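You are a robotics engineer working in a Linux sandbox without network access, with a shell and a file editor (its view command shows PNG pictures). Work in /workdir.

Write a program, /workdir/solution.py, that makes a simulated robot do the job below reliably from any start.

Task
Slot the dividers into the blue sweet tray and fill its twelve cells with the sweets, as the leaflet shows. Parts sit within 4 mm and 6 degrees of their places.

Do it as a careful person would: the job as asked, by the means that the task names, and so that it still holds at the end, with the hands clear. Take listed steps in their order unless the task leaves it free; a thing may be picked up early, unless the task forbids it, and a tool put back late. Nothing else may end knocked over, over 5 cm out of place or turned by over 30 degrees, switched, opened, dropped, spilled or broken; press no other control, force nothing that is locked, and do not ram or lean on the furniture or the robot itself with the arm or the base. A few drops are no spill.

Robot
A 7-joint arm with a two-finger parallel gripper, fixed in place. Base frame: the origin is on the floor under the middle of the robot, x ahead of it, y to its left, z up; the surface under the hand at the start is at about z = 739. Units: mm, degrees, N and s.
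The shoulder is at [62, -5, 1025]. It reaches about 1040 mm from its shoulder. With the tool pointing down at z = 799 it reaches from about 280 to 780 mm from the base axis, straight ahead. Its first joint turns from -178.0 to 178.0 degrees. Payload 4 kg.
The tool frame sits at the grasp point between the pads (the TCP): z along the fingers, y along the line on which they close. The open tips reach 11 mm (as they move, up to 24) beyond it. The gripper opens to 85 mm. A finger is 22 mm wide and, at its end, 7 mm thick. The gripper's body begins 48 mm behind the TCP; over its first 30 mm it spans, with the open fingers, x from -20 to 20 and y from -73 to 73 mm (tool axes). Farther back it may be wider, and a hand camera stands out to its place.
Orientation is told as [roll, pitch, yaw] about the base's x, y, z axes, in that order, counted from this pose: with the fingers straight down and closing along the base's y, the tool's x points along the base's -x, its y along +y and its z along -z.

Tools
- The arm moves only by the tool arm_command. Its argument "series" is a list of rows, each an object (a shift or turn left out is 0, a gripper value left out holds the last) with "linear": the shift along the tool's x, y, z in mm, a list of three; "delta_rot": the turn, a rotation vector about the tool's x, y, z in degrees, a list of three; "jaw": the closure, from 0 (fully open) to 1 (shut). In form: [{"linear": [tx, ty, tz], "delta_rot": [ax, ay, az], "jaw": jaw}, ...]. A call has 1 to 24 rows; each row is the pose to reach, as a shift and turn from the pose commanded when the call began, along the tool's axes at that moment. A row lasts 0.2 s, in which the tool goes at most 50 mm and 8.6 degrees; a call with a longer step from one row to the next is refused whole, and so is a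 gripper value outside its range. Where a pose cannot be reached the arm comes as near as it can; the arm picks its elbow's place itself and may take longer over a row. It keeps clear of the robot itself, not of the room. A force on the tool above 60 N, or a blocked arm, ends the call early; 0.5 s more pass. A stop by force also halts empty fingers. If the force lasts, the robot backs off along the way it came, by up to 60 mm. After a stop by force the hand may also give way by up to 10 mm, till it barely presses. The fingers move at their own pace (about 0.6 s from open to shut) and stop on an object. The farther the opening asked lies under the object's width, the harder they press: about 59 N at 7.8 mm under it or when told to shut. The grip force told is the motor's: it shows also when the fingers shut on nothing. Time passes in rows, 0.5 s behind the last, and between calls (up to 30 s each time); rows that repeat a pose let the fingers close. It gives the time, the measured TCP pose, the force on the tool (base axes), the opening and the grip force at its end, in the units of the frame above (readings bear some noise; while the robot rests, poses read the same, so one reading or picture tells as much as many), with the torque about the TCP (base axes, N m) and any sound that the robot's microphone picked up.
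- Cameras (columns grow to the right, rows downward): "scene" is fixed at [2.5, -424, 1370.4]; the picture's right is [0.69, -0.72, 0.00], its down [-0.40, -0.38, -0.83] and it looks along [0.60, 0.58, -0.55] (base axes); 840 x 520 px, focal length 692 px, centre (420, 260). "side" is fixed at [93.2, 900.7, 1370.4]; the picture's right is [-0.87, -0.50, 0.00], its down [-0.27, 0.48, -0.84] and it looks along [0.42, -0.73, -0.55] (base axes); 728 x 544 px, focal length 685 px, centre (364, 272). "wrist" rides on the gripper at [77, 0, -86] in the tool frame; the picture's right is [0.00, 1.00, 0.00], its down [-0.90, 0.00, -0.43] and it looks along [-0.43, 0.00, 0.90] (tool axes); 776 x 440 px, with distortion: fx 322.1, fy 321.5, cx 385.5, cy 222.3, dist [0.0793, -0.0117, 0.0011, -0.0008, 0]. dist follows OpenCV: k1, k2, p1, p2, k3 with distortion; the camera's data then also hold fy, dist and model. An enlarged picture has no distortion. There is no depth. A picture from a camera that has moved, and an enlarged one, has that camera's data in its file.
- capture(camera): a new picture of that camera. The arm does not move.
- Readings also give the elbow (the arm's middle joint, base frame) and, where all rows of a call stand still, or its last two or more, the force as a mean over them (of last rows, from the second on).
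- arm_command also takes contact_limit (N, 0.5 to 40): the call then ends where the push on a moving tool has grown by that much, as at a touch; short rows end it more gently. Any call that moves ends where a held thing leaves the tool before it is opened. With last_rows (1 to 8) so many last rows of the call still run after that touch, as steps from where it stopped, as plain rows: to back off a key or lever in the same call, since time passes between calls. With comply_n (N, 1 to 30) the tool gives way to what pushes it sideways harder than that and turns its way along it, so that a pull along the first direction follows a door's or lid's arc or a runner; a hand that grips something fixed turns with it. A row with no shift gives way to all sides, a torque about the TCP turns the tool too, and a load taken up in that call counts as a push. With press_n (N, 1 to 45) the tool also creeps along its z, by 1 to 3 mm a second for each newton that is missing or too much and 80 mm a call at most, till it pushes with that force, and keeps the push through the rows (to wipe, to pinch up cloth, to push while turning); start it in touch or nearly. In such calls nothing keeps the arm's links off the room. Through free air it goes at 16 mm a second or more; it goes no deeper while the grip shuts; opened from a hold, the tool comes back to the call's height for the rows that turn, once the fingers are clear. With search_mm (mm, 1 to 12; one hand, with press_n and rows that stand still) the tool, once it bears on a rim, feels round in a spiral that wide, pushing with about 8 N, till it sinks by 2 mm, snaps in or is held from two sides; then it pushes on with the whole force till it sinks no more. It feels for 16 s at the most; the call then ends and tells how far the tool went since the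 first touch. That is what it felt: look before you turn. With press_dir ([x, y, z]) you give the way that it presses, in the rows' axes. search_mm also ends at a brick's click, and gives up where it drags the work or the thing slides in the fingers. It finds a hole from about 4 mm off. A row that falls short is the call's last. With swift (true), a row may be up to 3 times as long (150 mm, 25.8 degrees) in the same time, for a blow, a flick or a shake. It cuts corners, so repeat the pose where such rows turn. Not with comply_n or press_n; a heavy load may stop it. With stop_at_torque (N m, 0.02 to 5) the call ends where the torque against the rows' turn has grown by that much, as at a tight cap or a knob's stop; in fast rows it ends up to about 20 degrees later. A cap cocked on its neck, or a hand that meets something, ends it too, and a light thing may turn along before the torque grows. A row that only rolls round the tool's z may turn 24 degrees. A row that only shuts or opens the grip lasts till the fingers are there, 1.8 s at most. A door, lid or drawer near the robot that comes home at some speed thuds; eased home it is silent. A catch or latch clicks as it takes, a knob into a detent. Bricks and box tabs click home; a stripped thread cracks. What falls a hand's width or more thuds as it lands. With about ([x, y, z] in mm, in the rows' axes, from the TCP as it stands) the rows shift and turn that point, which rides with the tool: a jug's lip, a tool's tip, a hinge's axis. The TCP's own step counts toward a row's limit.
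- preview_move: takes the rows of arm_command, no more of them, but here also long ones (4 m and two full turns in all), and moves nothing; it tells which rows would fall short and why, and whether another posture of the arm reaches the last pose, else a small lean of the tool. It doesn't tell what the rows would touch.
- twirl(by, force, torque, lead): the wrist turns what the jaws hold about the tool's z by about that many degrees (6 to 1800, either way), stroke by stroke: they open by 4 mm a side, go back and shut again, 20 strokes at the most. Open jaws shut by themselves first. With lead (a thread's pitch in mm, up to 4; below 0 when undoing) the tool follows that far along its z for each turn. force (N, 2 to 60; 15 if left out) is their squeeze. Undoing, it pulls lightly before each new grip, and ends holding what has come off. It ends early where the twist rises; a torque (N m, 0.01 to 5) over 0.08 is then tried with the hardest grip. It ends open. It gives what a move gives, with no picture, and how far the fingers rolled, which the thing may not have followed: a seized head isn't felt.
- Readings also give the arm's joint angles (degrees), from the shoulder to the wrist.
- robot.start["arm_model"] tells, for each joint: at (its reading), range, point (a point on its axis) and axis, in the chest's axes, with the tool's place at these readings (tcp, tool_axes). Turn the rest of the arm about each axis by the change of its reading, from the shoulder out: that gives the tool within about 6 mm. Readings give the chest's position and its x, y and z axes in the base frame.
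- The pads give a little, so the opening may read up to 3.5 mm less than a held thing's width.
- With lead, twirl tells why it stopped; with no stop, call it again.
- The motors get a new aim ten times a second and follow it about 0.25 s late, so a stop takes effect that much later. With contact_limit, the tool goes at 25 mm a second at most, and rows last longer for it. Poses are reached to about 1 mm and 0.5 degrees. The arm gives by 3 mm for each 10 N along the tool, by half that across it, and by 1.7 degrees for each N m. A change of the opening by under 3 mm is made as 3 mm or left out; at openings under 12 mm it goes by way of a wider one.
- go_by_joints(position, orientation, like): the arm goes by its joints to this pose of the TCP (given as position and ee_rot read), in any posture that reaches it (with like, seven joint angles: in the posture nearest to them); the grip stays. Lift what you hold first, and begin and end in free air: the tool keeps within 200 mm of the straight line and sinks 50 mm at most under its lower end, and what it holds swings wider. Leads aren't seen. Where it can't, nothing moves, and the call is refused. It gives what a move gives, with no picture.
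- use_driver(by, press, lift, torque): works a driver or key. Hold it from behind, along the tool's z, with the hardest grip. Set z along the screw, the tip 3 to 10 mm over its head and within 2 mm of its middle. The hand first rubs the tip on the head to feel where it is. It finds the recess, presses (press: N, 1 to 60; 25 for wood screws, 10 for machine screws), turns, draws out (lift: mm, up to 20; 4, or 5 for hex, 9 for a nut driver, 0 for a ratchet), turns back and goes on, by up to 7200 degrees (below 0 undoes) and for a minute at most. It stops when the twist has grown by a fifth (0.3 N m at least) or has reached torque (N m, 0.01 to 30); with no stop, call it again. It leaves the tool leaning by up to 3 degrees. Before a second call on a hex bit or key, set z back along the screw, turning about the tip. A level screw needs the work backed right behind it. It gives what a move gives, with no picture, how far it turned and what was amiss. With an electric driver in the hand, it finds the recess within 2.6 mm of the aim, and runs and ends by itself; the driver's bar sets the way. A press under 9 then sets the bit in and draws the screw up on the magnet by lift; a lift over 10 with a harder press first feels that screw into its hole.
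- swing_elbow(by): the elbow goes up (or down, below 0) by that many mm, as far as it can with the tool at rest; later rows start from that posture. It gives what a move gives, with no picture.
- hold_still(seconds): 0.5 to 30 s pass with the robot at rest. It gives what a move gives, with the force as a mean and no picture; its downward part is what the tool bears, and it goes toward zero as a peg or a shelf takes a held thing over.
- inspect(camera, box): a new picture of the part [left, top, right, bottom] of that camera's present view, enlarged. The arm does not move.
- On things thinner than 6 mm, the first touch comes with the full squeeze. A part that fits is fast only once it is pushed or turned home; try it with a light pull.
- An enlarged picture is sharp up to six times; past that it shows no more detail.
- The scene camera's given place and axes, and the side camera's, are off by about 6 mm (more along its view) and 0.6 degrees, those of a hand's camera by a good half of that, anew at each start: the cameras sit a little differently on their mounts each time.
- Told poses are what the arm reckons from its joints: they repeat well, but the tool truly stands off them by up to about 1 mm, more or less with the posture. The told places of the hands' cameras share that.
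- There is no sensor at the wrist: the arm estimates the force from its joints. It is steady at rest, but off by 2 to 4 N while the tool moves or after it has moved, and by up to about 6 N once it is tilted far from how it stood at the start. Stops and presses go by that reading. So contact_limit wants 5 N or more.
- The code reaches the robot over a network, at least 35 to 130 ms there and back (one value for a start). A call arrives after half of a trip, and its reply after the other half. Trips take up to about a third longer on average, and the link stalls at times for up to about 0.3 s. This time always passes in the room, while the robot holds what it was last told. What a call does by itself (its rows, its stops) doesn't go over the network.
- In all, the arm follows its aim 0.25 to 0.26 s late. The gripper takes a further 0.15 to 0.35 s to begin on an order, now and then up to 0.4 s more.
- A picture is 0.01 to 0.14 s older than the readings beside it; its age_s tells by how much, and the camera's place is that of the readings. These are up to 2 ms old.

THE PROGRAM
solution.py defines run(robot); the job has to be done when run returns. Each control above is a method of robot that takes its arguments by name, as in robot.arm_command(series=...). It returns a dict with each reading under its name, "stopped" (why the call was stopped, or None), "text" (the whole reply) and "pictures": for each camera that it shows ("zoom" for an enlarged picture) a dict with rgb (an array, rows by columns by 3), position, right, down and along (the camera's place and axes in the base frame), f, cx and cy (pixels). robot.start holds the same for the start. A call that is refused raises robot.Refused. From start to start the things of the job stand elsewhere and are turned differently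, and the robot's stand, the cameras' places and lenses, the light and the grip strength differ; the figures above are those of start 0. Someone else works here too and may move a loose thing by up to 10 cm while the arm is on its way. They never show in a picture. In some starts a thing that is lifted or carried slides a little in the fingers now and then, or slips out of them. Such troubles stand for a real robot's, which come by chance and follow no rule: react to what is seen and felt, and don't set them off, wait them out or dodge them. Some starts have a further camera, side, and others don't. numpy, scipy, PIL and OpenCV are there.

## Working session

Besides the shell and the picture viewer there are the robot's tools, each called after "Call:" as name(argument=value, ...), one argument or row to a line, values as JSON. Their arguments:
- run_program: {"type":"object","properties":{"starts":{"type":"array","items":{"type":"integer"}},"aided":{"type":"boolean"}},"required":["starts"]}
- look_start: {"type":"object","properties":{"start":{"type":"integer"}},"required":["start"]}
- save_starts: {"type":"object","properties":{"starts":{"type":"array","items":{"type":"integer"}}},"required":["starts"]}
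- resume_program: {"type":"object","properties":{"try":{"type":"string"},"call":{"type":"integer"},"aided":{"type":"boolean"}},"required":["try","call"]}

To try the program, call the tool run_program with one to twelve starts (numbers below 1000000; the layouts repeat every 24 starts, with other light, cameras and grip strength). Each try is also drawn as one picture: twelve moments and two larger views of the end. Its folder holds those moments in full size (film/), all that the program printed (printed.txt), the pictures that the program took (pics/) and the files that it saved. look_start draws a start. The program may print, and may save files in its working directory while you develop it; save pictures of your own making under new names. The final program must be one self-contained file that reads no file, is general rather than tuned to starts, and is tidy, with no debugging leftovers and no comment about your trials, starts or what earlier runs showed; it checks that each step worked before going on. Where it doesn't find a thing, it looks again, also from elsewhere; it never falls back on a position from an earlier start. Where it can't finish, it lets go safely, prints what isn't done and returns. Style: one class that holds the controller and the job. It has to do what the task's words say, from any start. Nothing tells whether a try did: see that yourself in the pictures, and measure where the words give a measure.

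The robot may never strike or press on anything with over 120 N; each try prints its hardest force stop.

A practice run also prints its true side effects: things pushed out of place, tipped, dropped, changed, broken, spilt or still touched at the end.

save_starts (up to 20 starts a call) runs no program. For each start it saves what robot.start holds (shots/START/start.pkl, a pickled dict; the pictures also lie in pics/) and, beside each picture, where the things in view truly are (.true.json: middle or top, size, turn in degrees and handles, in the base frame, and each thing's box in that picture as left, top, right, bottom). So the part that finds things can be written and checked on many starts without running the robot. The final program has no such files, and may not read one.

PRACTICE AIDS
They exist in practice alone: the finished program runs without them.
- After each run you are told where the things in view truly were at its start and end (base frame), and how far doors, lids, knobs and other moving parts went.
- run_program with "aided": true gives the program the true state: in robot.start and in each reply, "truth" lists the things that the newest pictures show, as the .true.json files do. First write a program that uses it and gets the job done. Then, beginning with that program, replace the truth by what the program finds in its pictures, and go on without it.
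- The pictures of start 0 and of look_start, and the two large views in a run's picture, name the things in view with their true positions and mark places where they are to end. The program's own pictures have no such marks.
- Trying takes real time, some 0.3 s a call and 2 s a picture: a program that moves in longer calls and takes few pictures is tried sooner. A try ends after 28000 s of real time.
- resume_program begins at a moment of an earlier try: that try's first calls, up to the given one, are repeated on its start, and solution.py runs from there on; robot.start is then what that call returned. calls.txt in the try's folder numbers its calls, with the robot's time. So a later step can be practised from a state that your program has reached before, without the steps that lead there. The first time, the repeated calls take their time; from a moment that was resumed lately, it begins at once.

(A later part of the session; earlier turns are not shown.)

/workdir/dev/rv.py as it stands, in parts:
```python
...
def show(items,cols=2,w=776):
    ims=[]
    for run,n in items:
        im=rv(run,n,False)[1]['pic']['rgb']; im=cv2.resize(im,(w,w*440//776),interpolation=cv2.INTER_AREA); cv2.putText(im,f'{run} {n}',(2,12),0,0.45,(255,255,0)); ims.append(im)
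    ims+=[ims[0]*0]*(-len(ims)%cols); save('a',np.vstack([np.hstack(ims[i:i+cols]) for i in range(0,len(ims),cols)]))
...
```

```bash
cd /workdir && sed -n 620,1250p dev/main.py
```

```text
def locate(view, kind, foot, half):
    """Foot and turn of the upright sweet on a patch round a foot, or None."""
    spots = spot_sweets(view, foot + 20 * UP, half, [kind], 4, 1.0)
    return measure(view, kind, spots[0][2] - 20 * UP) if spots else None


# ---------------------------------------------------------------- the controller and the job

class TrayFiller:
    def __init__(self, robot):
        self.robot = robot
        self.reading = robot.start
        self.aim = self.hand()
        self.pose = self.hand_pose()
        self.opening = WIDE_OPEN
        self.mount = np.zeros(6)
        self.tray = None
        self.rack = None
        self.slots = list(range(len(RACK)))
        self.sweets = []
        self.clutter = np.zeros((0, 3))
        self.held = None
        self.load = None
        self.tried = []
        self.empty_cells = {kind: list(cells) for kind, cells in FILLING.items()}

    # ------------------------------------------------------------ moving

    def hand(self):
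        """Measured position and axes of the tool."""
        turn = Rotation.from_euler("xyz", self.reading["ee_rot"], degrees=True)
        return np.array(self.reading["position"], float), turn.as_matrix() * [-1, 1, -1]

    def hand_pose(self):
        position, axes = self.hand()
        out = bearing(position - SHOULDER)
        return np.r_[position, out + wrap(bearing(axes[:, 1]) + 90 - out), np.degrees(np.arctan2(axes[2, 0], -axes[2, 2]))]

    def move(self, *route, opening=None, stride=36.0, touch=None):
        """Takes the hand along the route; False if it was stopped or fell short."""
        poses = steps([self.pose, *route], stride) + [route[-1]] * (1 if opening is None else 4)
        options = {} if touch is None else {"contact_limit": touch}
        jaw = {} if opening is None else {"jaw": 1 - opening / WIDE_OPEN}
        self.opening = self.opening if opening is None else opening
        for first in range(0, len(poses), 24):
            (origin, axes), part = self.aim, poses[first:first + 24]
            rows = [{"linear": ((pose[:3] - origin) @ axes).tolist(), **jaw,
                     "delta_rot": Rotation.from_matrix(axes.T @ tool_axes(*pose[3:])).as_rotvec(degrees=True).tolist()}
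                    for pose in part]
            self.reading = self.robot.arm_command(series=rows, **options)
            if self.arrived(part[-1]):
                continue
            if "left the tool" not in (self.reading["stopped"] or "") or (self.held and not self.holding()):
                return False
            reached = np.linalg.norm(np.array(part) - self.pose, axis=1).argmin()
            return self.move(*poses[min(first + reached + 1, len(poses) - 1):], stride=stride + 9, touch=touch)
        return True

    def arrived(self, pose):
        """Keeps track of the commanded pose, from which the next rows count."""
        (position, axes), wanted = self.hand(), tool_axes(*pose[3:])
        miss, twist = position - pose[:3], Rotation.from_matrix(axes @ wanted.T).as_rotvec()
        if self.reading["stopped"] or np.linalg.norm(miss) > 4 or np.linalg.norm(twist) > 0.04:
            self.aim, self.pose = self.hand(), self.hand_pose()
            return False
        self.aim, self.pose = (pose[:3] + 0.3 * miss, Rotation.from_rotvec(0.2 * twist).as_matrix() @ wanted), pose
        return True

    def grip(self, opening):
        self.opening = opening
        for _ in range(2):
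            self.reading = self.robot.arm_command(series=[{"jaw": 1 - opening / WIDE_OPEN}])
            if not self.reading["stopped"]:
                return
            self.arrived(self.pose)

    def rise(self, height, **options):
        """Lifts the fingertips straight up to a height over the table."""
        slope = np.radians(self.pose[4])
        tips = self.pose[2] - tip_reach(self.opening) * np.cos(slope) - 11 * abs(np.sin(slope)) - self.tray[2]
        return tips > height - 3 or self.move(shifted(self.pose, (height - tips) * UP), **options)

    def take_posture(self, out):
        """Brings the arm, elbow up and camera outward, to a pose well above the table."""
        pose = np.r_[SHOULDER + 430 * unit(out) + 20 * UP, out, 0]
        turn = Rotation.from_matrix(tool_axes(out, 0) * [-1, 1, -1]).as_euler("xyz", degrees=True)
        try:
            self.reading = self.robot.go_by_joints(position=pose[:3].tolist(), orientation=turn.tolist(),
                                                   like=[out, 15, 0, 90, 0, 75, 0])
            self.arrived(pose)
        except self.robot.Refused:
            wrist_turn = self.reading["joint angles"][6]
            self.pose[3] = out + wrist_turn + wrap(self.pose[3] - out - wrist_turn)
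            self.move(pose)

    def travel(self, goal, opening=None):
        """Moves through free air round all that is tall; False if a held thing was lost."""
        tall = self.clutter[self.clutter[:, 2] > self.tray[2] + 36]
        widest, held = max(self.opening, opening or 0), self.held
        if abs(self.reading["joint angles"][2]) > 45 and not held:
            self.reading = self.robot.swing_elbow(by=200)
            self.arrived(self.pose)

        def room(poses):
            return min(clearance(pose, widest, tall, self.load) for pose in poses)

        for _ in range(2):
            enough = min(20, room([self.pose, goal]) - 2)
            shifts = [up * UP - back * unit(self.tray[3]) for up in (0, 50, 120) for back in (0, 60, 130)]
            routes = [[goal]] + [[into_reach(shifted(pose, shift)) for pose in (self.pose, goal)] + [goal]
                                 for shift in shifts[1:]]
            route = routes[0]
            if room(steps([self.pose, goal], 20)) < enough:
                route = max(routes, key=lambda route: min(room(steps([self.pose, *route], 20)), enough))
            if self.move(*route, opening=opening, stride=24 if held else 36):
                return True
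            if held and not self.held:
                return False
            self.move(into_reach(shifted(self.pose, 120 * UP - 80 * unit(self.tray[3])), 40))
            self.take_posture(bearing(goal[:3] - SHOULDER))
        raise RuntimeError("the arm does not get to where it has to work")

    # ------------------------------------------------------------ looking

    def view_of(self, picture):
        view = make_view(picture, self.mount)
        blank_hand(view, *self.hand(), self.reading["opening"], 1.0 if self.mount.any() else 6.0)
        return view

    def look(self):
        return self.view_of(self.robot.capture(camera="wrist")["pictures"]["wrist"])

    def look_from(self, eye, heading, lean=25.0):
        opening = WIDE_OPEN if self.opening < WIDE_OPEN and not self.held else None
        while lean > 0 and wrist_bend(pose_at(eye, heading, lean, CAMERA)) < LEAST_BEND + 5:
            lean -= 1
        self.travel(into_reach(pose_at(eye, heading, lean, CAMERA)), opening)
        return self.look()

    def look_down(self, point, heading):
        """A close view from as nearly straight above a point as reach and room allow."""
        options = []
        for turn, lean, back in product((0, -30, 30, -60, 60), (5, 15, 25, 35, 45), (0, 35, 70)):
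            pose = into_reach(pose_at(point + 205 * UP - back * unit(self.tray[3]), heading + turn, lean, CAMERA))
            aside = apart(pose[:3] + tool_axes(*pose[3:]) @ CAMERA, point)
            options.append((aside + 0.2 * abs(turn) + 0.2 * abs(lean - 22) + strain(pose), pose))
        self.travel(cheapest(options, lambda pose: 3 * crowding(clearance(pose, WIDE_OPEN, self.clutter) - 10))[1], WIDE_OPEN)
        return self.look()

    def in_tray(self, right, ahead, up):
        return self.tray[:3] + right * unit(self.tray[3] - 90) + ahead * unit(self.tray[3]) + up * UP

    def tray_coordinates(self, points):
        return (points - self.tray[:3]) @ np.array([unit(self.tray[3] - 90), unit(self.tray[3]), UP]).T

    def find_tray(self):
        """Finds the tray and returns a view from straight above it."""
        def guesses():
            if self.tray is not None:
                yield self.tray
            for camera in self.robot.start["pictures"]:
                yield spot_tray(make_view(self.robot.capture(camera=camera)["pictures"][camera]), table)
            for out in (0.0, 35.0, 70.0, -35.0):
                yield np.r_[(SHOULDER + 580 * unit(out))[:2], table, out]

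        table = self.tray[2] if self.mount.any() else ROUGH_TABLE
        for guess in guesses():
            if guess is not None and self.tray is None:
                self.take_posture(bearing(guess[:3] - SHOULDER))
            for _ in range(3):
                if guess is None:
                    break
                self.tray = guess
                view = self.look_from(self.in_tray(0, -50, 320), guess[3])
                guess = spot_tray(view, table)
                fit = fit_tray(view, self.tray if guess is None else guess, 14, not self.mount.any())
                if fit and len(set(fit[2])) == 4 and apart(fit[0], self.tray) < 25:
                    self.tray = fit[0]
                    return view
        raise RuntimeError("the tray was not found")

    def calibrate(self):
        """Measures the tray, the table's height and how the wrist camera sits on its mount."""
        views = [self.find_tray()]
        side = 1 if wrap(bearing(self.tray[:3] - SHOULDER) - self.tray[3]) > 0 else -1
        for eye, turn, lean in (((-30 * side, -40, 320), -90 * side, 25), ((0, 45, 260), 0, 5),
                                ((90 * side, -30, 260), 90 * side, 42), ((30 * side, -40, 320), 90 * side, 25)):
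            views.append(self.look_from(self.in_tray(*eye), self.tray[3] + turn, lean))
        fits = [fit_tray(view, self.tray, 14, True) for view in views]
        if sum(fit is not None for fit in fits) < 5:
            return False
        self.tray, self.mount = solve_mount(views, fits)
        return True

    def track_tray(self, view):
        """Follows the tray in a close view; False if it had to be looked for from above."""
        fit = fit_tray(view, self.tray, 8)
        if fit is None:
            self.find_tray()
            return False
        self.tray = np.r_[fit[0][:2], self.tray[2], fit[0][3]]
        return True

    # ------------------------------------------------------------ dividers

    def find_divider(self, slot, turn):
        """Middle of the top edge of the divider in a slot of the rack, and the heading along it."""
        for attempt in range(4):
            if attempt or self.rack is None:
                centre = self.in_tray(60 * (0, 0, -1, 1)[attempt], -205, RACK_TOP)
                view = self.look_from(centre + 290 * UP - 15 * unit(self.tray[3]), self.tray[3], 20)
                self.rack = spot_rack(view, centre, self.tray[3], self.slots)
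            if self.rack is not None:
                offset = RACK_PITCH * (slot - 2)
                top = self.rack[:3] + offset * unit(self.rack[3])
                view = self.look_from(top + (RACK[slot] - 5) * UP - 6 * unit(self.rack[3] + turn), self.rack[3] + turn)
                found = fit_divider(view, top, self.rack[3] + turn, RACK[slot])
                if found:
                    self.rack = np.r_[found[0] - offset * unit(found[1] - turn), found[1] - turn]
                    return found
                top, heading, share = fit_edge(view, top, self.rack[3] + turn, RACK[slot])
                if share > 0.6 and attempt:
                    self.press_home(top, heading, 0)
        raise RuntimeError("a divider was not found in the rack")

    def take_divider(self, slot, turn, lean):
        """Lifts a divider out of the rack; returns the middle of its top edge in tool axes."""
        spot = np.array([7 * np.sin(np.radians(lean)), 0, 14 - 7 * np.cos(np.radians(lean))])
        for _ in range(4):
            pose = pose_at(*self.find_divider(slot, turn), lean, spot)
            self.travel(shifted(pose, 35 * UP), opening=16)
            if self.move(pose, touch=8):
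                self.grip(0)
                if self.reading["opening"] > 1.2:
                    self.held, self.load = "divider", spot
                    if self.move(shifted(pose, 45 * UP), stride=12):
                        return
            self.release(16)
        raise RuntimeError("a divider could not be taken from the rack")

    def insert_divider(self, length, place, turn, lean, sweep):
        """Dips the held divider's leading end in, slides it to the wall, levels it and seats it."""
        def pose(shift, height, dip=0.0):
            heading = self.tray[3] + turn
            corner = length / 2 * unit(heading) - PLATE_HEIGHT * UP
            spot = self.load + corner @ tool_axes(heading, lean)
            point = self.in_tray(*CELL * np.array(place), height) + (length / 2 + shift) * unit(heading)
            return pose_at(point, heading, lean - np.degrees(dip / length), spot)

        for _ in range(2):
            camera_ahead = tool_axes(0, lean)[0] @ (CAMERA - self.load)
            if not self.travel(into_reach(pose(length / 2 - 8 - 1.5 * lean - camera_ahead, 50), -5)):
                return False
            if self.track_tray(self.look()):
                break
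        if not self.move(pose(-sweep, 38, 12)):
            return False
        self.move(pose(-sweep, 25, 12), pose(sweep - 0.5, 25, 12), pose(sweep - 0.5, 23), pose(sweep - 1.5, 19),
                  pose(sweep - 1.5, TRAY_FLOOR - 3), stride=3, touch=6)
        position, axes = self.hand()
        return self.held and (position + axes @ self.load)[2] - self.tray[2] < GRID_TOP + 7

    def press_home(self, top, heading, lean):
        """Presses on a divider's top edge with shut fingers; returns how far it stands above that point."""
        pose = pose_at(top, heading, lean, np.array([-9 * np.sign(lean), 0, tip_reach(0)]))
        self.travel(shifted(pose, 18 * UP), opening=0)
        self.move(shifted(pose, -3 * UP), touch=10, stride=4)
        proud = self.hand()[0][2] - pose[2]
        self.rise(50)
        return proud

    def divider_seated(self, view, length, place):
        top = self.in_tray(*CELL * np.array(place), TRAY_FLOOR + PLATE_HEIGHT)
        direction = self.tray[3] + 90 * (length == LONG)
        centre, found, share = fit_edge(view, top, direction, length)
        return share > 0.5 and apart(centre, top) < 2 and abs(found - direction) < 1.5

    def slot_divider(self, length, place):
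        top = self.in_tray(*CELL * np.array(place), TRAY_FLOOR + PLATE_HEIGHT)
        along_rack = 90.0 if wrap(bearing(top - SHOULDER) - self.tray[3]) > 0 else -90.0
        turn = along_rack if length == LONG else 0.0
        lean = min(range(0, 31, 2), key=lambda lean: beyond_reach(
            pose_at(top + 25 * UP + 8 * unit(bearing(top - SHOULDER)), self.tray[3] + turn, lean - 4, np.zeros(3))))
        self.take_divider(self.slots[-1], along_rack, lean)
        spot = self.load
        for _ in range(3):
< truncated lines 288-308 >
...ray(250 * side, depth, 360), self.tray[3], lean, CAMERA), 45)
            views = []
            for shift in (-55 * side * right, 0 * UP, (45 if depth else -45) * ahead):
                self.travel(shifted(pose, shift), WIDE_OPEN if self.opening < WIDE_OPEN else None)
                views.append(self.look())
                below = np.r_[views[-1]["eye"][:2], self.tray[2] + 20]
                sightings += spot_sweets(views[-1], below, 220, MARKS)
            points, eye = relief([views[1], views[0], views[2]], self.tray[2], self.tray[3]), views[1]["eye"]
            behind = eye + (points - eye) * (eye[2] - self.tray[2] - TRAY_HEIGHT) / (eye[2] - points[:, 2:])
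            cloud.append(points[~self.over_tray(behind, 6)])
        self.sweets = []
        for score, kind, point in sorted(sightings, key=lambda sighting: (sighting[1] == "square") - sighting[0]):
            alike = [other for _, sort, other in sightings if sort == kind and apart(other, point) < 12]
            if score > 0.45 and len(alike) > 1:
                self.note_sweet(kind, np.median(alike, 0) - 20 * UP)
        cloud = np.vstack(cloud)
        cloud = cloud[(cKDTree(cloud).query_ball_point(cloud, 10, return_length=True) > 20) & ~self.over_tray(cloud, 6)]
        for sweet in self.sweets:
            cloud = cloud[apart(cloud, sweet["foot"]) > 31]
        cloud[:, 2] = np.maximum(cloud[:, 2] - self.tray[2], 8)
        leaflets = cloud[cloud[:, 2] > np.where(self.tray_coordinates(cloud)[:, 1] > 100, 60, 100)]
        cloud = np.vstack([cloud] + [leaflets + up * (UP + 0.45 * ahead) for up in range(20, 200, 20)])
        cloud = np.unique(np.round(cloud / 4), axis=0) * 4
        cloud = np.vstack([cloud - down * UP for down in (0, 15, 30, 45)])
        cloud = cloud[(cloud[:, 2] > 0) & (cloud[:, 2] < 300)]
        self.clutter = cloud[np.unique(np.round(cloud / 7), axis=0, return_index=True)[1]] + self.tray[2] * UP

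    def note_sweet(self, kind, foot):
        missing = len(self.empty_cells[kind]) - sum(sweet["kind"] == kind for sweet in self.sweets)
        if missing > 0 and not self.over_tray(foot) and all(apart(sweet["foot"], foot) > 25 for sweet in self.sweets):
            self.sweets.append({"kind": kind, "foot": foot, "turn": 0.0})

    def over_tray(self, points, margin=0.0):
        return (np.abs(self.tray_coordinates(points)[..., :2]) < TRAY_HALF + margin).all(-1)

    def obstacles(self, sweet):
        """Points on all that the hand has to miss as it takes this sweet."""
        points = [self.clutter]
        for height in (8, 20, 31):
            walls = grid(self.in_tray(0, 0, height), self.tray[3], TRAY_HALF, 5.0)
            points += [walls[0], walls[-1], walls[:, 0], walls[:, -1]]
            points += [other["foot"] + height * UP + 23 * unit(np.arange(0, 360, 15.0))
                       for other in self.sweets if other is not sweet]
        return np.vstack(points)

    def place_of(self, cell, height=TRAY_FLOOR):
        return self.in_tray(*CELL * np.array(cell), height)

    def cell_pose(self, cell, turn, lean, foot):
        """The pose that holds a sweet over its place, as deep in the cell as the fingers go."""
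        pose = pose_at(self.place_of(cell), self.tray[3] + turn, lean, foot)
        shoulder = np.array([-7.4 * np.sign(lean), 0, tip_reach(40) - THIN_TIP])
        pose[2] = pose_at(self.place_of(cell, GRID_TOP + 1.5), 0, lean, shoulder)[2]
        return pose

    def plan_placing(self, kind, cell, lean, heading=None):
        """The cost of the best way into a cell at this lean, and its turn against the tray."""
        options = []
        for turn in (0, -90, 90) if kind == "square" else (-45, 45, -135, 135):
            pose = self.cell_pose(cell, turn, lean, foot_in_hand(kind, lean))
            swing = 0 if heading is None else abs(pose[3] - heading)
            options.append((strain(pose) + crowding(clearance(pose, LET_GO[kind], self.clutter)) + 0.06 * swing, turn))
        return min(options)

    def plan_grasp(self, sweet, cell):
        """The pose that takes a sweet with most room, if possible so that it can go on to the cell."""
        kind, foot = sweet["kind"], sweet["foot"]
        points, out = self.obstacles(sweet), bearing(foot - SHOULDER)
        points = points[apart(points, foot) < 300]
        options = []
        for lean in range(-10, 56, 5):
            spot, placing = foot_in_hand(kind, lean), min(self.plan_placing(kind, cell, lean)[0], RELAY_COST)
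            for heading in out + np.arange(-90, 91, 15.0) + wrap(sweet["turn"] - out, 15):
                pose = pose_at(foot, heading, lean, spot)
                if beyond_reach(pose) < 9:
                    options.append((strain(pose) + 0.4 * abs(lean - 8) + placing + 3 * (span(sweet, pose) - WIDTH[kind]), pose))
        if not options:
            raise RuntimeError(f"a {kind} lies out of reach")
        return cheapest(options, lambda pose: crowding(
            min(clearance(shifted(pose, up * UP), span(sweet, pose) + 10, points) for up in (0, 40))))[1]

    def tries_at(self, sweet):
        return sum(apart(foot, sweet["foot"]) < 20 for foot in self.tried)

    def choose_sweet(self, kind, cell):
        """The loose sweet that is handiest for a cell, freshly measured, or None if it has gone."""
        def cost(sweet):
            return apart(sweet["foot"], self.place_of(cell)) + 500 * self.tries_at(sweet)

        sweet = min((sweet for sweet in self.sweets if sweet["kind"] == kind), key=cost, default=None)
        if sweet is None:
            return None
        self.tried.append(sweet["foot"])
        view = self.look_down(sweet["foot"], bearing(sweet["foot"] - SHOULDER))
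        found = locate(view, kind, sweet["foot"], 15)
        if found is None:
            return None
        sweet["foot"], sweet["turn"] = found
        for score, other, point in spot_sweets(view, sweet["foot"] + 20 * UP, 100, MARKS):
            if score > 0.8:
                self.note_sweet(other, point - 20 * UP)
        return sweet

    def take_sweet(self, sweet, cell):
        """Lifts a sweet off the table; False if it is not in the hand afterward."""
        kind, pose = sweet["kind"], self.plan_grasp(sweet, cell)
        self.travel(shifted(pose, (40 + OVERLAP[kind] - RIM[kind]) * UP), opening=span(sweet, pose) + 10)
        if not self.move(pose, touch=6, stride=5):
            return False
        found = measure(self.look(), kind, sweet["foot"], sweet["turn"])
        if (found is None or apart(found[0], sweet["foot"]) > 4) and self.tries_at(sweet) < 2:
            return False
        for opening in np.arange(HOLD[kind] - 1.2 * min(self.tries_at(sweet) - 1, 3), span(sweet, pose) + 4, 3.2)[::-1]:
            self.grip(opening)
            if self.squeezing():
                break
        self.reading = self.robot.hold_still(seconds=2.5)
        self.held, self.load = kind, foot_in_hand(kind, pose[4])
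        return self.move(shifted(pose, CARRY * UP), stride=10) and self.holding()

    def squeezing(self):
        return self.reading["grasp_force"] > 3 and self.reading["opening"] > self.opening + 1

    def follow_load(self, view):
        """Follows a sweet that slides along the pads; False if it is not seen between them."""
        position, axes = self.hand()
        foot = position + axes @ self.load
        found = measure(view, self.held, foot, self.pose[3])
        if found:
            ray = found[0] + OUTLINES[self.held][2] * UP - view["eye"]
            slid = found[0] - foot
            self.load = self.load + (slid - ray * (slid @ ray) / (ray @ ray)) @ axes * [1, 0, 1]
        return found is not None

    def holding(self, view=None):
        """Whether the load is still in the hand. A tart is too soft to be felt."""
        if self.held == "divider":
            there = self.reading["opening"] > 1.2
        else:
            seen = self.follow_load(view or self.look())
            there = self.reading["grasp_force"] > 1.5 or (seen and self.held == "tart")
        if not there:
            self.held = self.load = None
        return there

    def set_down(self, sweet):
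        """Sets the held sweet on a free spot in easy reach, where it can be taken anew."""
        points, lean = self.obstacles(sweet), self.pose[4]
        options = []
        for foot in grid(self.in_tray(0, -90, 0), self.tray[3], (320, 140), 20.0).reshape(-1, 3):
            if not self.over_tray(foot, 30) and apart(foot, self.pose) < 350:
                for turn in (-80, -40, 0, 40, 80):
                    pose = pose_at(foot, bearing(foot - SHOULDER) + turn, lean, self.load)
                    options.append((strain(pose) + 0.3 * max(apart(foot, SHOULDER) - 720, 0) + 0.04 * apart(foot, self.pose), pose))
        pose = cheapest(options, lambda pose: crowding(clearance(pose, self.opening + 14, points, self.load) - 8))[1]
        sweet["foot"] = pose[:3] + tool_axes(*pose[3:]) @ self.load
        if self.travel(shifted(pose, CARRY * UP)):
            self.move(shifted(pose, UP), touch=6, stride=5)
        self.release(self.opening + 14)

    def release(self, opening):
        self.held = self.load = None
        self.grip(opening)
        self.rise(50, stride=10)

    def carry_to(self, kind, cell, lean):
        """Brings the held sweet over its cell, with the camera inside the rim; False if it was lost."""
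        turn = self.plan_placing(kind, cell, lean, self.pose[3])[1]
        pose = pose_at(self.place_of(cell, CARRY), self.tray[3] + turn, lean, self.load)
        right, ahead, _ = self.tray_coordinates(pose[:3] + tool_axes(*pose[3:]) @ CAMERA)
        inside = np.clip([right, ahead], 20 - TRAY_HALF, TRAY_HALF - 20)
        return self.travel(into_reach(shifted(pose, self.in_tray(*inside, 0) - self.in_tray(right, ahead, 0)), -5))

    def put_sweet(self, kind, cell):
        """Lets the held sweet down into its cell; False if it was lost or the way down is blocked."""
        lean = self.pose[4]
        for again in (False, True):
            if not self.carry_to(kind, cell, lean):
                return False
            view = self.look()
            if not self.holding(view):
                return False
            if again or self.track_tray(view):
                break
        turn = 45 * round((self.pose[3] - self.tray[3]) / 45)
        pose = self.cell_pose(cell, turn, lean, self.load)
        if not self.move(np.r_[pose[:2], self.pose[2] - 4, pose[3:]], stride=12):
            return False
        for _ in range(2):
            self.move(pose, touch=6, stride=5)
            if not self.held or self.hand()[0][2] > pose[2] + 4:
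                return False
            self.follow_load(self.look())
            pose = self.cell_pose(cell, turn, lean, self.load)
            if apart(pose, self.hand()[0]) < 1.2:
                break
        self.release(LET_GO[kind])
        return True

    def nudge(self, kind, foot, target):
        """Slides a sweet inside its cell with the fingertips on its top."""
        heading = self.tray[3] + wrap(bearing(target - foot) + 90 - self.tray[3], 180)
        top, tips = foot + NUDGE_LEVEL[kind] * UP, np.array([0, 0, tip_reach(18)])
        options = [pose_at(top, turned, lean, tips - [9 * np.sign(lean), 0, 0])
                   for turned in (heading, self.tray[3]) for lean in range(0, 36, 5)]
        pose = min(options, key=lambda pose: strain(pose) + pose[4] + 0.1 * abs(pose[3] - heading))
        self.travel(shifted(pose, 20 * UP), opening=18)
        self.move(pose, touch=5, stride=2)
        self.move(shifted(self.pose, target - foot), stride=2)
        self.rise(50, stride=10)

    def settle(self, kind, cell):
        """Checks that the sweet sits in its place and centres it if need be; False if it is not there."""
        for _ in range(5):
            view = self.look_down(self.place_of(cell, 0), self.pose[3])
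            if not self.track_tray(view):
                view = self.look_down(self.place_of(cell, 0), self.tray[3])
            content = self.cell_content(view, cell)
            if content is None:
                return False
            found = measure(view, kind, content)
            if found is None:
                break
            if self.well_placed(kind, cell, *found):
                return True
            self.nudge(kind, found[0], self.place_of(cell))
        raise RuntimeError(f"a {kind} does not sit in the middle of its cell")

    def cell_content(self, view, cell):
        """The point under the middle of what hides a cell's blue floor, or None if the cell is empty."""
        floor = grid(self.place_of(cell), self.tray[3], (27, 27), 1.0)
        on_floor, on_top = (blueness(sample(view, floor + up * UP)) for up in (0, 21))
        level = 0.5 * np.nanpercentile([on_floor, on_top], 90)
        mouth = self.tray_coordinates(floor + (view["eye"] - floor) * PLATE_HEIGHT / (view["eye"] - floor)[..., 2:])
        in_sight = (np.abs(mouth[..., :2] - CELL * np.array(cell)) < 27).all(-1)
        if np.sum((on_floor < level) & in_sight) < 250:
            return None
        depth = ndimage.distance_transform_edt(np.pad(ndimage.median_filter(on_top < level, 5), 1))[1:-1, 1:-1]
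        return floor[depth > depth.max() - 1].mean(0)

    def well_placed(self, kind, cell, foot, turn):
        return apart(foot, self.place_of(cell)) < 2.8 and (kind != "square" or abs(wrap(turn - self.tray[3], 90)) < 4.5)

    def fill(self, kind, cell):
        for attempt in range(1, 9):
            sweet = self.choose_sweet(kind, cell)
            if sweet and self.take_sweet(sweet, cell):
                if self.opening > HOLD[kind] or self.plan_placing(kind, cell, self.pose[4])[0] > RELAY_COST * attempt:
                    self.set_down(sweet)
                    continue
                self.sweets = [other for other in self.sweets if other is not sweet]
                if not self.put_sweet(kind, cell) and self.held:
                    self.rise(CARRY + 12)
                    self.set_down(sweet)
                self.rise(50)
                if self.settle(kind, cell):
                    self.empty_cells[kind].remove(cell)
                    return
            elif sweet:
                self.release(self.opening + 12)
            self.survey()
        raise RuntimeError(f"a {kind} could not be put in its cell")

    # ------------------------------------------------------------ the job

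    def run(self):
        try:
            if not any(self.calibrate() for _ in range(3)):
                raise RuntimeError("the tray could not be measured")
            for length, place in DIVIDERS:
                self.slot_divider(length, place)
            self.survey()
            for kind, cells in FILLING.items():
                for cell in cells:
                    self.fill(kind, cell)
            self.find_tray()
        except (RuntimeError, self.robot.Refused) as trouble:
            print("Not done:", trouble)


def run(robot):
    TrayFiller(robot).run()
```

```bash
cd /workdir && sed -n 322,352p dev/main.py; echo ......; sed -n 903,932p dev/main.py; cat dev/whole.py; cat dev/dbg.py; cat dev/ed.py
```

```text
        inner, outer = np.roll(blueness(rgb), 7, 1), np.roll(blueness(rgb), -10, 1)
        score = np.where((inner > 0.02) & (outer < 0.12) & (inner - outer > 0.12), np.nan_to_num(fall), 0)
        rows, peak = np.arange(len(rim)), 12 + score[:, 12:-12].argmax(1)
        a, b, c = fall[rows, peak - 1], fall[rows, peak], fall[rows, peak + 1]
        good = (score[rows, peak] > 0.8) & (b >= a) & (b > c)
        shift = offsets[peak[good]] + 0.125 * (a - c)[good] / (a - 2 * b + c)[good]
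        rays.append(rim[good] + shift[:, None] * normal - view["eye"])
        sides.append(np.full(good.sum(), side))
    return np.concatenate(rays), np.concatenate(sides)


def rim_misfit(eye, rays, sides, tray):
    normals = unit(tray[3] + 90.0 * sides)
    out, down = (rays * normals).sum(1), -rays[:, 2]
    aside = normals @ (tray[:3] - eye) + TRAY_HALF[1 - sides % 2] - RIM_RADIUS
    below = eye[2] - (tray[2] + TRAY_HEIGHT - RIM_RADIUS)
    return (below * out - aside * down) / np.hypot(out, down) - RIM_RADIUS


def fit_tray(view, guess, reach, free_height=False):
    """The tray fitted to its rim near a guess, with the rays and sides that agree, or None."""
    tray, weight = guess, np.array([0.05, 0.05, 0.01 if free_height else 100, 0.05])
    for span in (reach, 3):
        rays, sides = rim_rays(view, tray, span)
        tray = least_squares(lambda x: np.r_[rim_misfit(view["eye"], rays, sides, x), (x - guess) * weight],
                             tray, loss="soft_l1", f_scale=0.5).x
    keep = np.abs(rim_misfit(view["eye"], rays, sides, tray)) < 1.2
    if keep.sum() < max(24, len(keep) / 2) or np.bincount(sides[keep] % 2, minlength=2).min() < 8:
        return None
    return tray, rays[keep], sides[keep]

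......
            pose_at(top + 25 * UP + 8 * unit(bearing(top - SHOULDER)), self.tray[3] + turn, lean - 4, np.zeros(3))))
        self.take_divider(self.slots[-1], along_rack, lean)
        spot = self.load
        for _ in range(3):
            if not self.insert_divider(length, place, turn, lean, 2.0):
                raise RuntimeError("a divider did not go in")
            self.release(16)
            self.grip(0)
            if self.reading["opening"] < 1.2:
                break
            self.held, self.load = "divider", spot
        self.slots.pop()
        top = self.place_of(place, GRID_TOP) + 15 * (length == LONG) * unit(self.tray[3] + turn + 180)
        if self.press_home(top, self.tray[3] + turn, lean) > 3 or not self.divider_seated(self.find_tray(), length, place):
            raise RuntimeError("a divider is not seated")

    # ------------------------------------------------------------ sweets

    def survey(self):
        """Maps the loose sweets and all else that stands on the table."""
        self.rise(60)
        sightings, cloud = [], []
        right, ahead = unit(self.tray[3] - 90), unit(self.tray[3])
        for side, depth, lean in ((1, -200, 10), (1, 0, 33), (-1, 0, 33), (-1, -200, 10)):
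            pose = into_reach(pose_at(self.in_tray(250 * side, depth, 360), self.tray[3], lean, CAMERA), 45)
            views = []
            for shift in (-55 * side * right, 0 * UP, (45 if depth else -45) * ahead):
                self.travel(shifted(pose, shift), WIDE_OPEN if self.opening < WIDE_OPEN else None)
                views.append(self.look())
                below = np.r_[views[-1]["eye"][:2], self.tray[2] + 20]
import sys; sys.path.insert(0,'/workdir/dev')
def body(j):
    from dbg import FILLING, DIVIDERS, say
    any(j.calibrate() for _ in range(3))
    for d in DIVIDERS: j.slot_divider(*d)
    j.survey()
    for kind, cells in FILLING.items():
        for cell in cells:
            try: j.fill(kind, cell)
            except RuntimeError as e: say('FAIL',str(e)); print(e)
    j.find_tray()
def run(robot):
    import dbg; dbg.go(robot,body,True)
import sys,time,pickle,traceback,functools
import numpy as np, main
from main import *
np.set_printoptions(precision=1,suppress=True,linewidth=250)
cv2.setNumThreads(1)
LOG=open('log.txt','w'); depth=[0]
def say(*a): print(' '*depth[0]+' '.join(fmt(x) for x in a),file=LOG,flush=True)
def fmt(x):
    if isinstance(x,dict): return 'view' if 'rgb' in x else '{'+' '.join(fmt(v) for v in x.values())+'}'
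    if isinstance(x,(tuple,list)): return '('+' '.join(fmt(v) for v in x)+')'
    if isinstance(x,np.ndarray): return str(x.round(1)) if x.size<8 else f'<{len(x)}>'
    if isinstance(x,(float,np.floating)): return f'{x:.3g}' if abs(x)<10 else f'{x:.1f}'
    return str(x)
class Spy:
    def __init__(s,r): s.r=r; s.start=r.start; s.Refused=r.Refused; s.n=0; s.job=None; s.old=None
    def __getattr__(s,name):
        def call(**k):
            r=getattr(s.r,name)(**k); s.n+=name!='preview_move'
            if 'position' in r:
                say(f'#{s.n}',name[:3],len(k.get('series',[])),'t',r['time_s'],np.array(r['position']),'F',np.array(r['ft_force']),'op',r['opening'],r['grasp_force'],'j',np.array(r['joint angles']).astype(int),('STOP '+r['stopped'][:45]) if r['stopped'] else '',*['SHORT '+l for l in r['text'].split('\n') if 'out of reach' in l],*['SOUND '+l for l in r['text'].split('\n') if 'sound' in l or 'heard' in l])
            elif name in('capture','inspect'):
                say(f'#{s.n}',name,k['camera']); s.truth(r)
                j=s.job; pickle.dump(dict(pic={k:(v if k!='rgb' else cv2.imencode('.png',v)[1]) for k,v in list(r['pictures'].values())[0].items()},hand=j.hand(),opening=j.reading['opening'],mount=j.mount,tray=j.tray,load=j.load,truth=r.get('truth')),open(f'v{s.n}.pkl','wb')) if KEEP else 0
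            return r
        return call
    def truth(s,r):
        T=r.get('truth'); j=s.job
        if not T: return
        p,R=j.hand(); s.T=T
        for t in T:
            c=np.array(t['centre'])
            if 'tray' in t['name']: s.tray=t
            elif j.load is not None and np.linalg.norm(c-p)<42: say('   HELD',t['name'],(c-p)@R,'tilt',t['tilt'],'yaw',wrap(t['yaw']-j.pose[3],90))
KEEP=False; LEAF='measure well_placed plan_grasp holding fit_divider spot_rack'.split()
def trace(f,name):
    @functools.wraps(f)
    def g(*a,**k):
        name in LEAF or say('>',name,*[x for x in a if not isinstance(x,TrayFiller)]); depth[0]+=1
        try: r=f(*a,**k)
        finally: depth[0]-=1
        j=a[0]; ex=[]
        if name in('track_tray','find_tray','calibrate'):
            ex=[j.tray]; t=j.robot.__dict__.get('tray')
            if t: ex+=['err',j.tray-np.r_[t['centre'][:2],t['foot_top_z'][0],t['yaw']+90]]
        if name=='holding': ex=['load',j.load]
        if name=='survey': ex=[len(j.sweets),[(s['kind'],j.tray_coordinates(s['foot'])[:2].astype(int)) for s in j.sweets],len(j.clutter)]; pickle.dump((j.clutter,j.sweets,j.tray),open('survey.pkl','wb'))
        if name=='plan_grasp': ex=['room',clearance(r,span(a[1],r)+10,j.obstacles(a[1])),'turn',r[3]-bearing(r[:3]-SHOULDER)]
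        if name=='well_placed': ex=[j.tray_coordinates(a[3])[:2]-CELL*np.array(a[2])]
        if name=='well_placed' and j.robot.__dict__.get('T'):
            t=j.robot.tray; A=np.array([unit(t['yaw']),unit(t['yaw']+90),UP]); c=np.array(t['centre'])
            e=[(A@(x['centre']-c)-[*CELL*np.array(a[2]),0],x['tilt'],wrap(x['yaw']-t['yaw'],90)) for x in j.robot.T if a[1] in x['name']]; ex+=[a[1],a[2],'TRUE',*[x for x in e if np.abs(x[0]).max()<35]]
        if name=='measure' and r: ex=['off',(r[0]-a[2])]
        say('<',name,r,*ex); return r
    return g
QUIET='tries_at follow_load cell_empty hand hand_pose move arrived grip rise view_of look look_closer look_from in_tray tray_coordinates over_tray obstacles span run travel cell_pose plan_placing place_of note_sweet squeezing look_down carry_to release'.split()
def go(robot,body=None,keep=False):
    global KEEP; KEEP=keep
    for n,f in list(vars(TrayFiller).items()):
        if callable(f) and not isinstance(f,staticmethod) and not n.startswith('_') and n not in QUIET: setattr(TrayFiller,n,trace(f,n))
    for n in ('fit_divider','spot_rack','measure'): setattr(main,n,trace(getattr(main,n),n))
    spy=Spy(robot); job=spy.job=TrayFiller(spy); t0=time.time()
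    try: body(job) if body else job.run()
    except Exception: say(traceback.format_exc()); print(traceback.format_exc()[-200:])
    print('real',round(time.time()-t0),'cpu',round(time.process_time()))
def edit(*pairs,f='/workdir/dev/main.py'):
    s=open(f).read()
    for a,b in zip(pairs[::2],pairs[1::2]):
        assert s.count(a)==1,(s.count(a),a); s=s.replace(a,b)
    open(f,'w').write(s); compile(s,f,'exec')
def redef(name,text,f='/workdir/dev/main.py'):
    import ast
    s=open(f).read(); n=[n for n in ast.walk(ast.parse(s)) if isinstance(n,ast.FunctionDef) and n.name==name and n.col_offset<=4]; assert len(n)==1,name
    L=s.split('\n'); n=n[0]; a=min([n.lineno]+[d.lineno for d in n.decorator_list])-1
    s='\n'.join(L[:a]+(text.strip('\n').split('\n') if text else [])+L[n.end_lineno+(0 if text else 1):]); open(f,'w').write(s); compile(s,f,'exec')
```

```bash
cd /workdir && ls runs | tail -50 | tr '\n' ' '; echo; cat dev/t_pl.py; cat dev/rv.py; cat dev/ev.py; cat dev/L; ls runs/021_start19 | head -30 | tr '\n' ' '
```

```text
013_start0 013_start7 014_start0 015_start0 016_start0 017_start0 018_start0 018_start1 018_start2 018_start3 018_start4 018_start5 018_start6 018_start7 019_start0 019_start1 019_start10 019_start11 019_start2 019_start3 019_start4 019_start5 019_start6 019_start7 019_start8 019_start9 020_start11 020_start3 020_start4 021_start12 021_start13 021_start14 021_start15 021_start16 021_start17 021_start18 021_start19 021_start20 021_start21 021_start22 021_start23 027_start11 027_start13 027_start14 028_start1 028_start11 028_start13 028_start14 028_start17 028_start4 
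from rv import *
import main
def tops_of(T,skip):
    return np.vstack([np.r_[t['centre'][:2],t['foot_top_z'][1]]+np.arange(-t['size'][0]/2,t['size'][0]/2,2)[:,None]*unit(t['yaw']) for t in T if 'divider' in t['name'] and t is not skip])
f=main.fit_plate
def g(*a):
    r=f(*a); print('   ',round(r[0],2),r[1]); return r
main.fit_plate=g
for run,ns in (('021_start19',(107,116,125,110)),('021_start20',(45,47,49,43)),('021_start23',(46,53,61,48))):
    V=[rv(run,n)[0] for n in ns]; d=rv(run,ns[0])[1]; T=d['truth']; t=[t for t in T if 'divider' in t['name'] and t['tilt']>20][0]; t0=time.time(); tr=d['tray']
    print(t['centre'],t['yaw'],t['tilt'],[v['eye'].round() for v in V]); print(spot_plate(V,tr[:3]-150*unit(tr[3])+20*UP,t['size'][0],tops_of(T,t)),time.time()-t0)
import sys,pickle,glob,time; sys.path.insert(0,'/workdir/dev')
from main import *
np.set_printoptions(precision=2,suppress=True,linewidth=200)
def rv(run,n,blank=True):
    d=pickle.load(open(f'/workdir/runs/{run}/v{n}.pkl','rb')); p=d['pic']; p['rgb']=cv2.imdecode(p['rgb'],1)
    v=make_view(p,d['mount'] if np.linalg.norm(p['position']-d['hand'][0])<200 else np.zeros(6))
    if blank: blank_hand(v,*d['hand'],d['opening'],1.0)
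    return v,d
def save(name,im): cv2.imwrite(f'/workdir/dev/{name}.png',np.nan_to_num(im,nan=0).clip(0,255).astype(np.uint8)[:,:,::-1])
def show(items,cols=2,w=776):
    ims=[]
    for run,n in items:
        im=rv(run,n,False)[1]['pic']['rgb']; im=cv2.resize(im,(w,w*440//776),interpolation=cv2.INTER_AREA); cv2.putText(im,f'{run} {n}',(2,12),0,0.45,(255,255,0)); ims.append(im)
    ims+=[ims[0]*0]*(-len(ims)%cols); save('a',np.vstack([np.hstack(ims[i:i+cols]) for i in range(0,len(ims),cols)]))
if __name__=='__main__':
    show([(sys.argv[1],int(n)) for n in sys.argv[4:]],int(sys.argv[2]),int(sys.argv[3]))
import sys,re,glob
for d in sorted(glob.glob(f'/workdir/runs/{sys.argv[1]}_start*'),key=lambda s:int(s.split('start')[-1])):
    if len(sys.argv)>2 and d.split('start')[-1] not in sys.argv[2:]: continue
    out=[];stack=[]
    for i,l in enumerate(open(d+'/log.txt'),1):
        s=l.strip()
        if s.startswith('> '):
            stack.append(s.split()[1])
            if len(stack)==1 and stack[0] in('fill','slot_divider'): out.append('|'+s.split()[2][:2])
            if stack[-1] in ('survey','set_down','nudge','take_posture'): out.append(stack[-1][:6])
        elif s.startswith('< '):
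            n=s.split()[1]
            while n in stack and stack.pop()!=n: pass
            if n=='well_placed':
                m=re.search(r'TRUE \(\[\s*(\S+)\s+(\S+)\s+(\S+)\s*\] (\S+) (\S+)\)',s); out.append(s.split()[2][0]+(f'({m[1]},{m[2]}'+(f' y{m[5]}' if 'square' in s else '')+(f' T{m[4]}' if m[4]!='0' else '')+')' if m else ''))
            if n=='take_sweet' and 'True' not in s: out.append(f'nottaken@{i}')
            if n=='choose_sweet' and 'None' in s: out.append(f'gone@{i}')
            if n=='press_home': out.append('p'+s.split()[2][:4])
            if n=='settle' and 'False' in s: out.append(f'empty@{i}')
            if n=='put_sweet' and 'False' in s: out.append(f'notput@{i}')
        elif s.startswith('FAIL'): out.append(f'FAIL@{i}'); stack=[]
        for k in('STOP','SOUND','SHORT'):
            if k in s and not (k=='STOP' and 'left' not in s and stack[-1:] in(['insert_divider'],['press_home'])): out.append((k if 'left' not in s or k!='STOP' else 'LEFT')+f'[{stack[-1][:8] if stack else ""}]@{i}')
    print(d.split('_')[-1],' '.join(out))
#!/bin/bash
# L run start from to
sed -n "$3,$4p" /workdir/runs/$1_start$2/log.txt | grep -v "^ *> \(measure\|plan_gr\|track\|held\|sweet_pl\)\|inspect" | sed 's/  */ /g; s/\[ /[/g; s/ \]/]/g; s/ t [0-9.]* / /; s/capture wrist/cap/' | uniq | cut -c1-${5:-170}
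calls.txt film film.png log.txt pics printed.txt solution.py v1.pkl v10.pkl v105.pkl v107.pkl v110.pkl v116.pkl v119.pkl v125.pkl v128.pkl v13.pkl v15.pkl v18.pkl v25.pkl v35.pkl v38.pkl v4.pkl v45.pkl v55.pkl v57.pkl v6.pkl v64.pkl v74.pkl v77.pkl 
```

```bash
cd /workdir/dev && ls ../runs/019_start8/*.pkl | tr '\n' ' ' | sed 's#../runs/019_start8/##g'; python -c "
from rv import *
show([('021_start19',107),('021_start20',45),('021_start23',46),('021_start23',48)],2,776)
"; ls ../runs/019_start8/film
```

```text
v1.pkl v10.pkl v12.pkl v14.pkl v16.pkl v22.pkl v31.pkl v33.pkl v4.pkl v6.pkl v8.pkl 00_0s.png
01_0s.png
02_14s.png
03_22s.png
04_28s.png
05_34s.png
06_45s.png
07_51s.png
08_56s.png
09_61s.png
10_74s.png
11_74s.png
```

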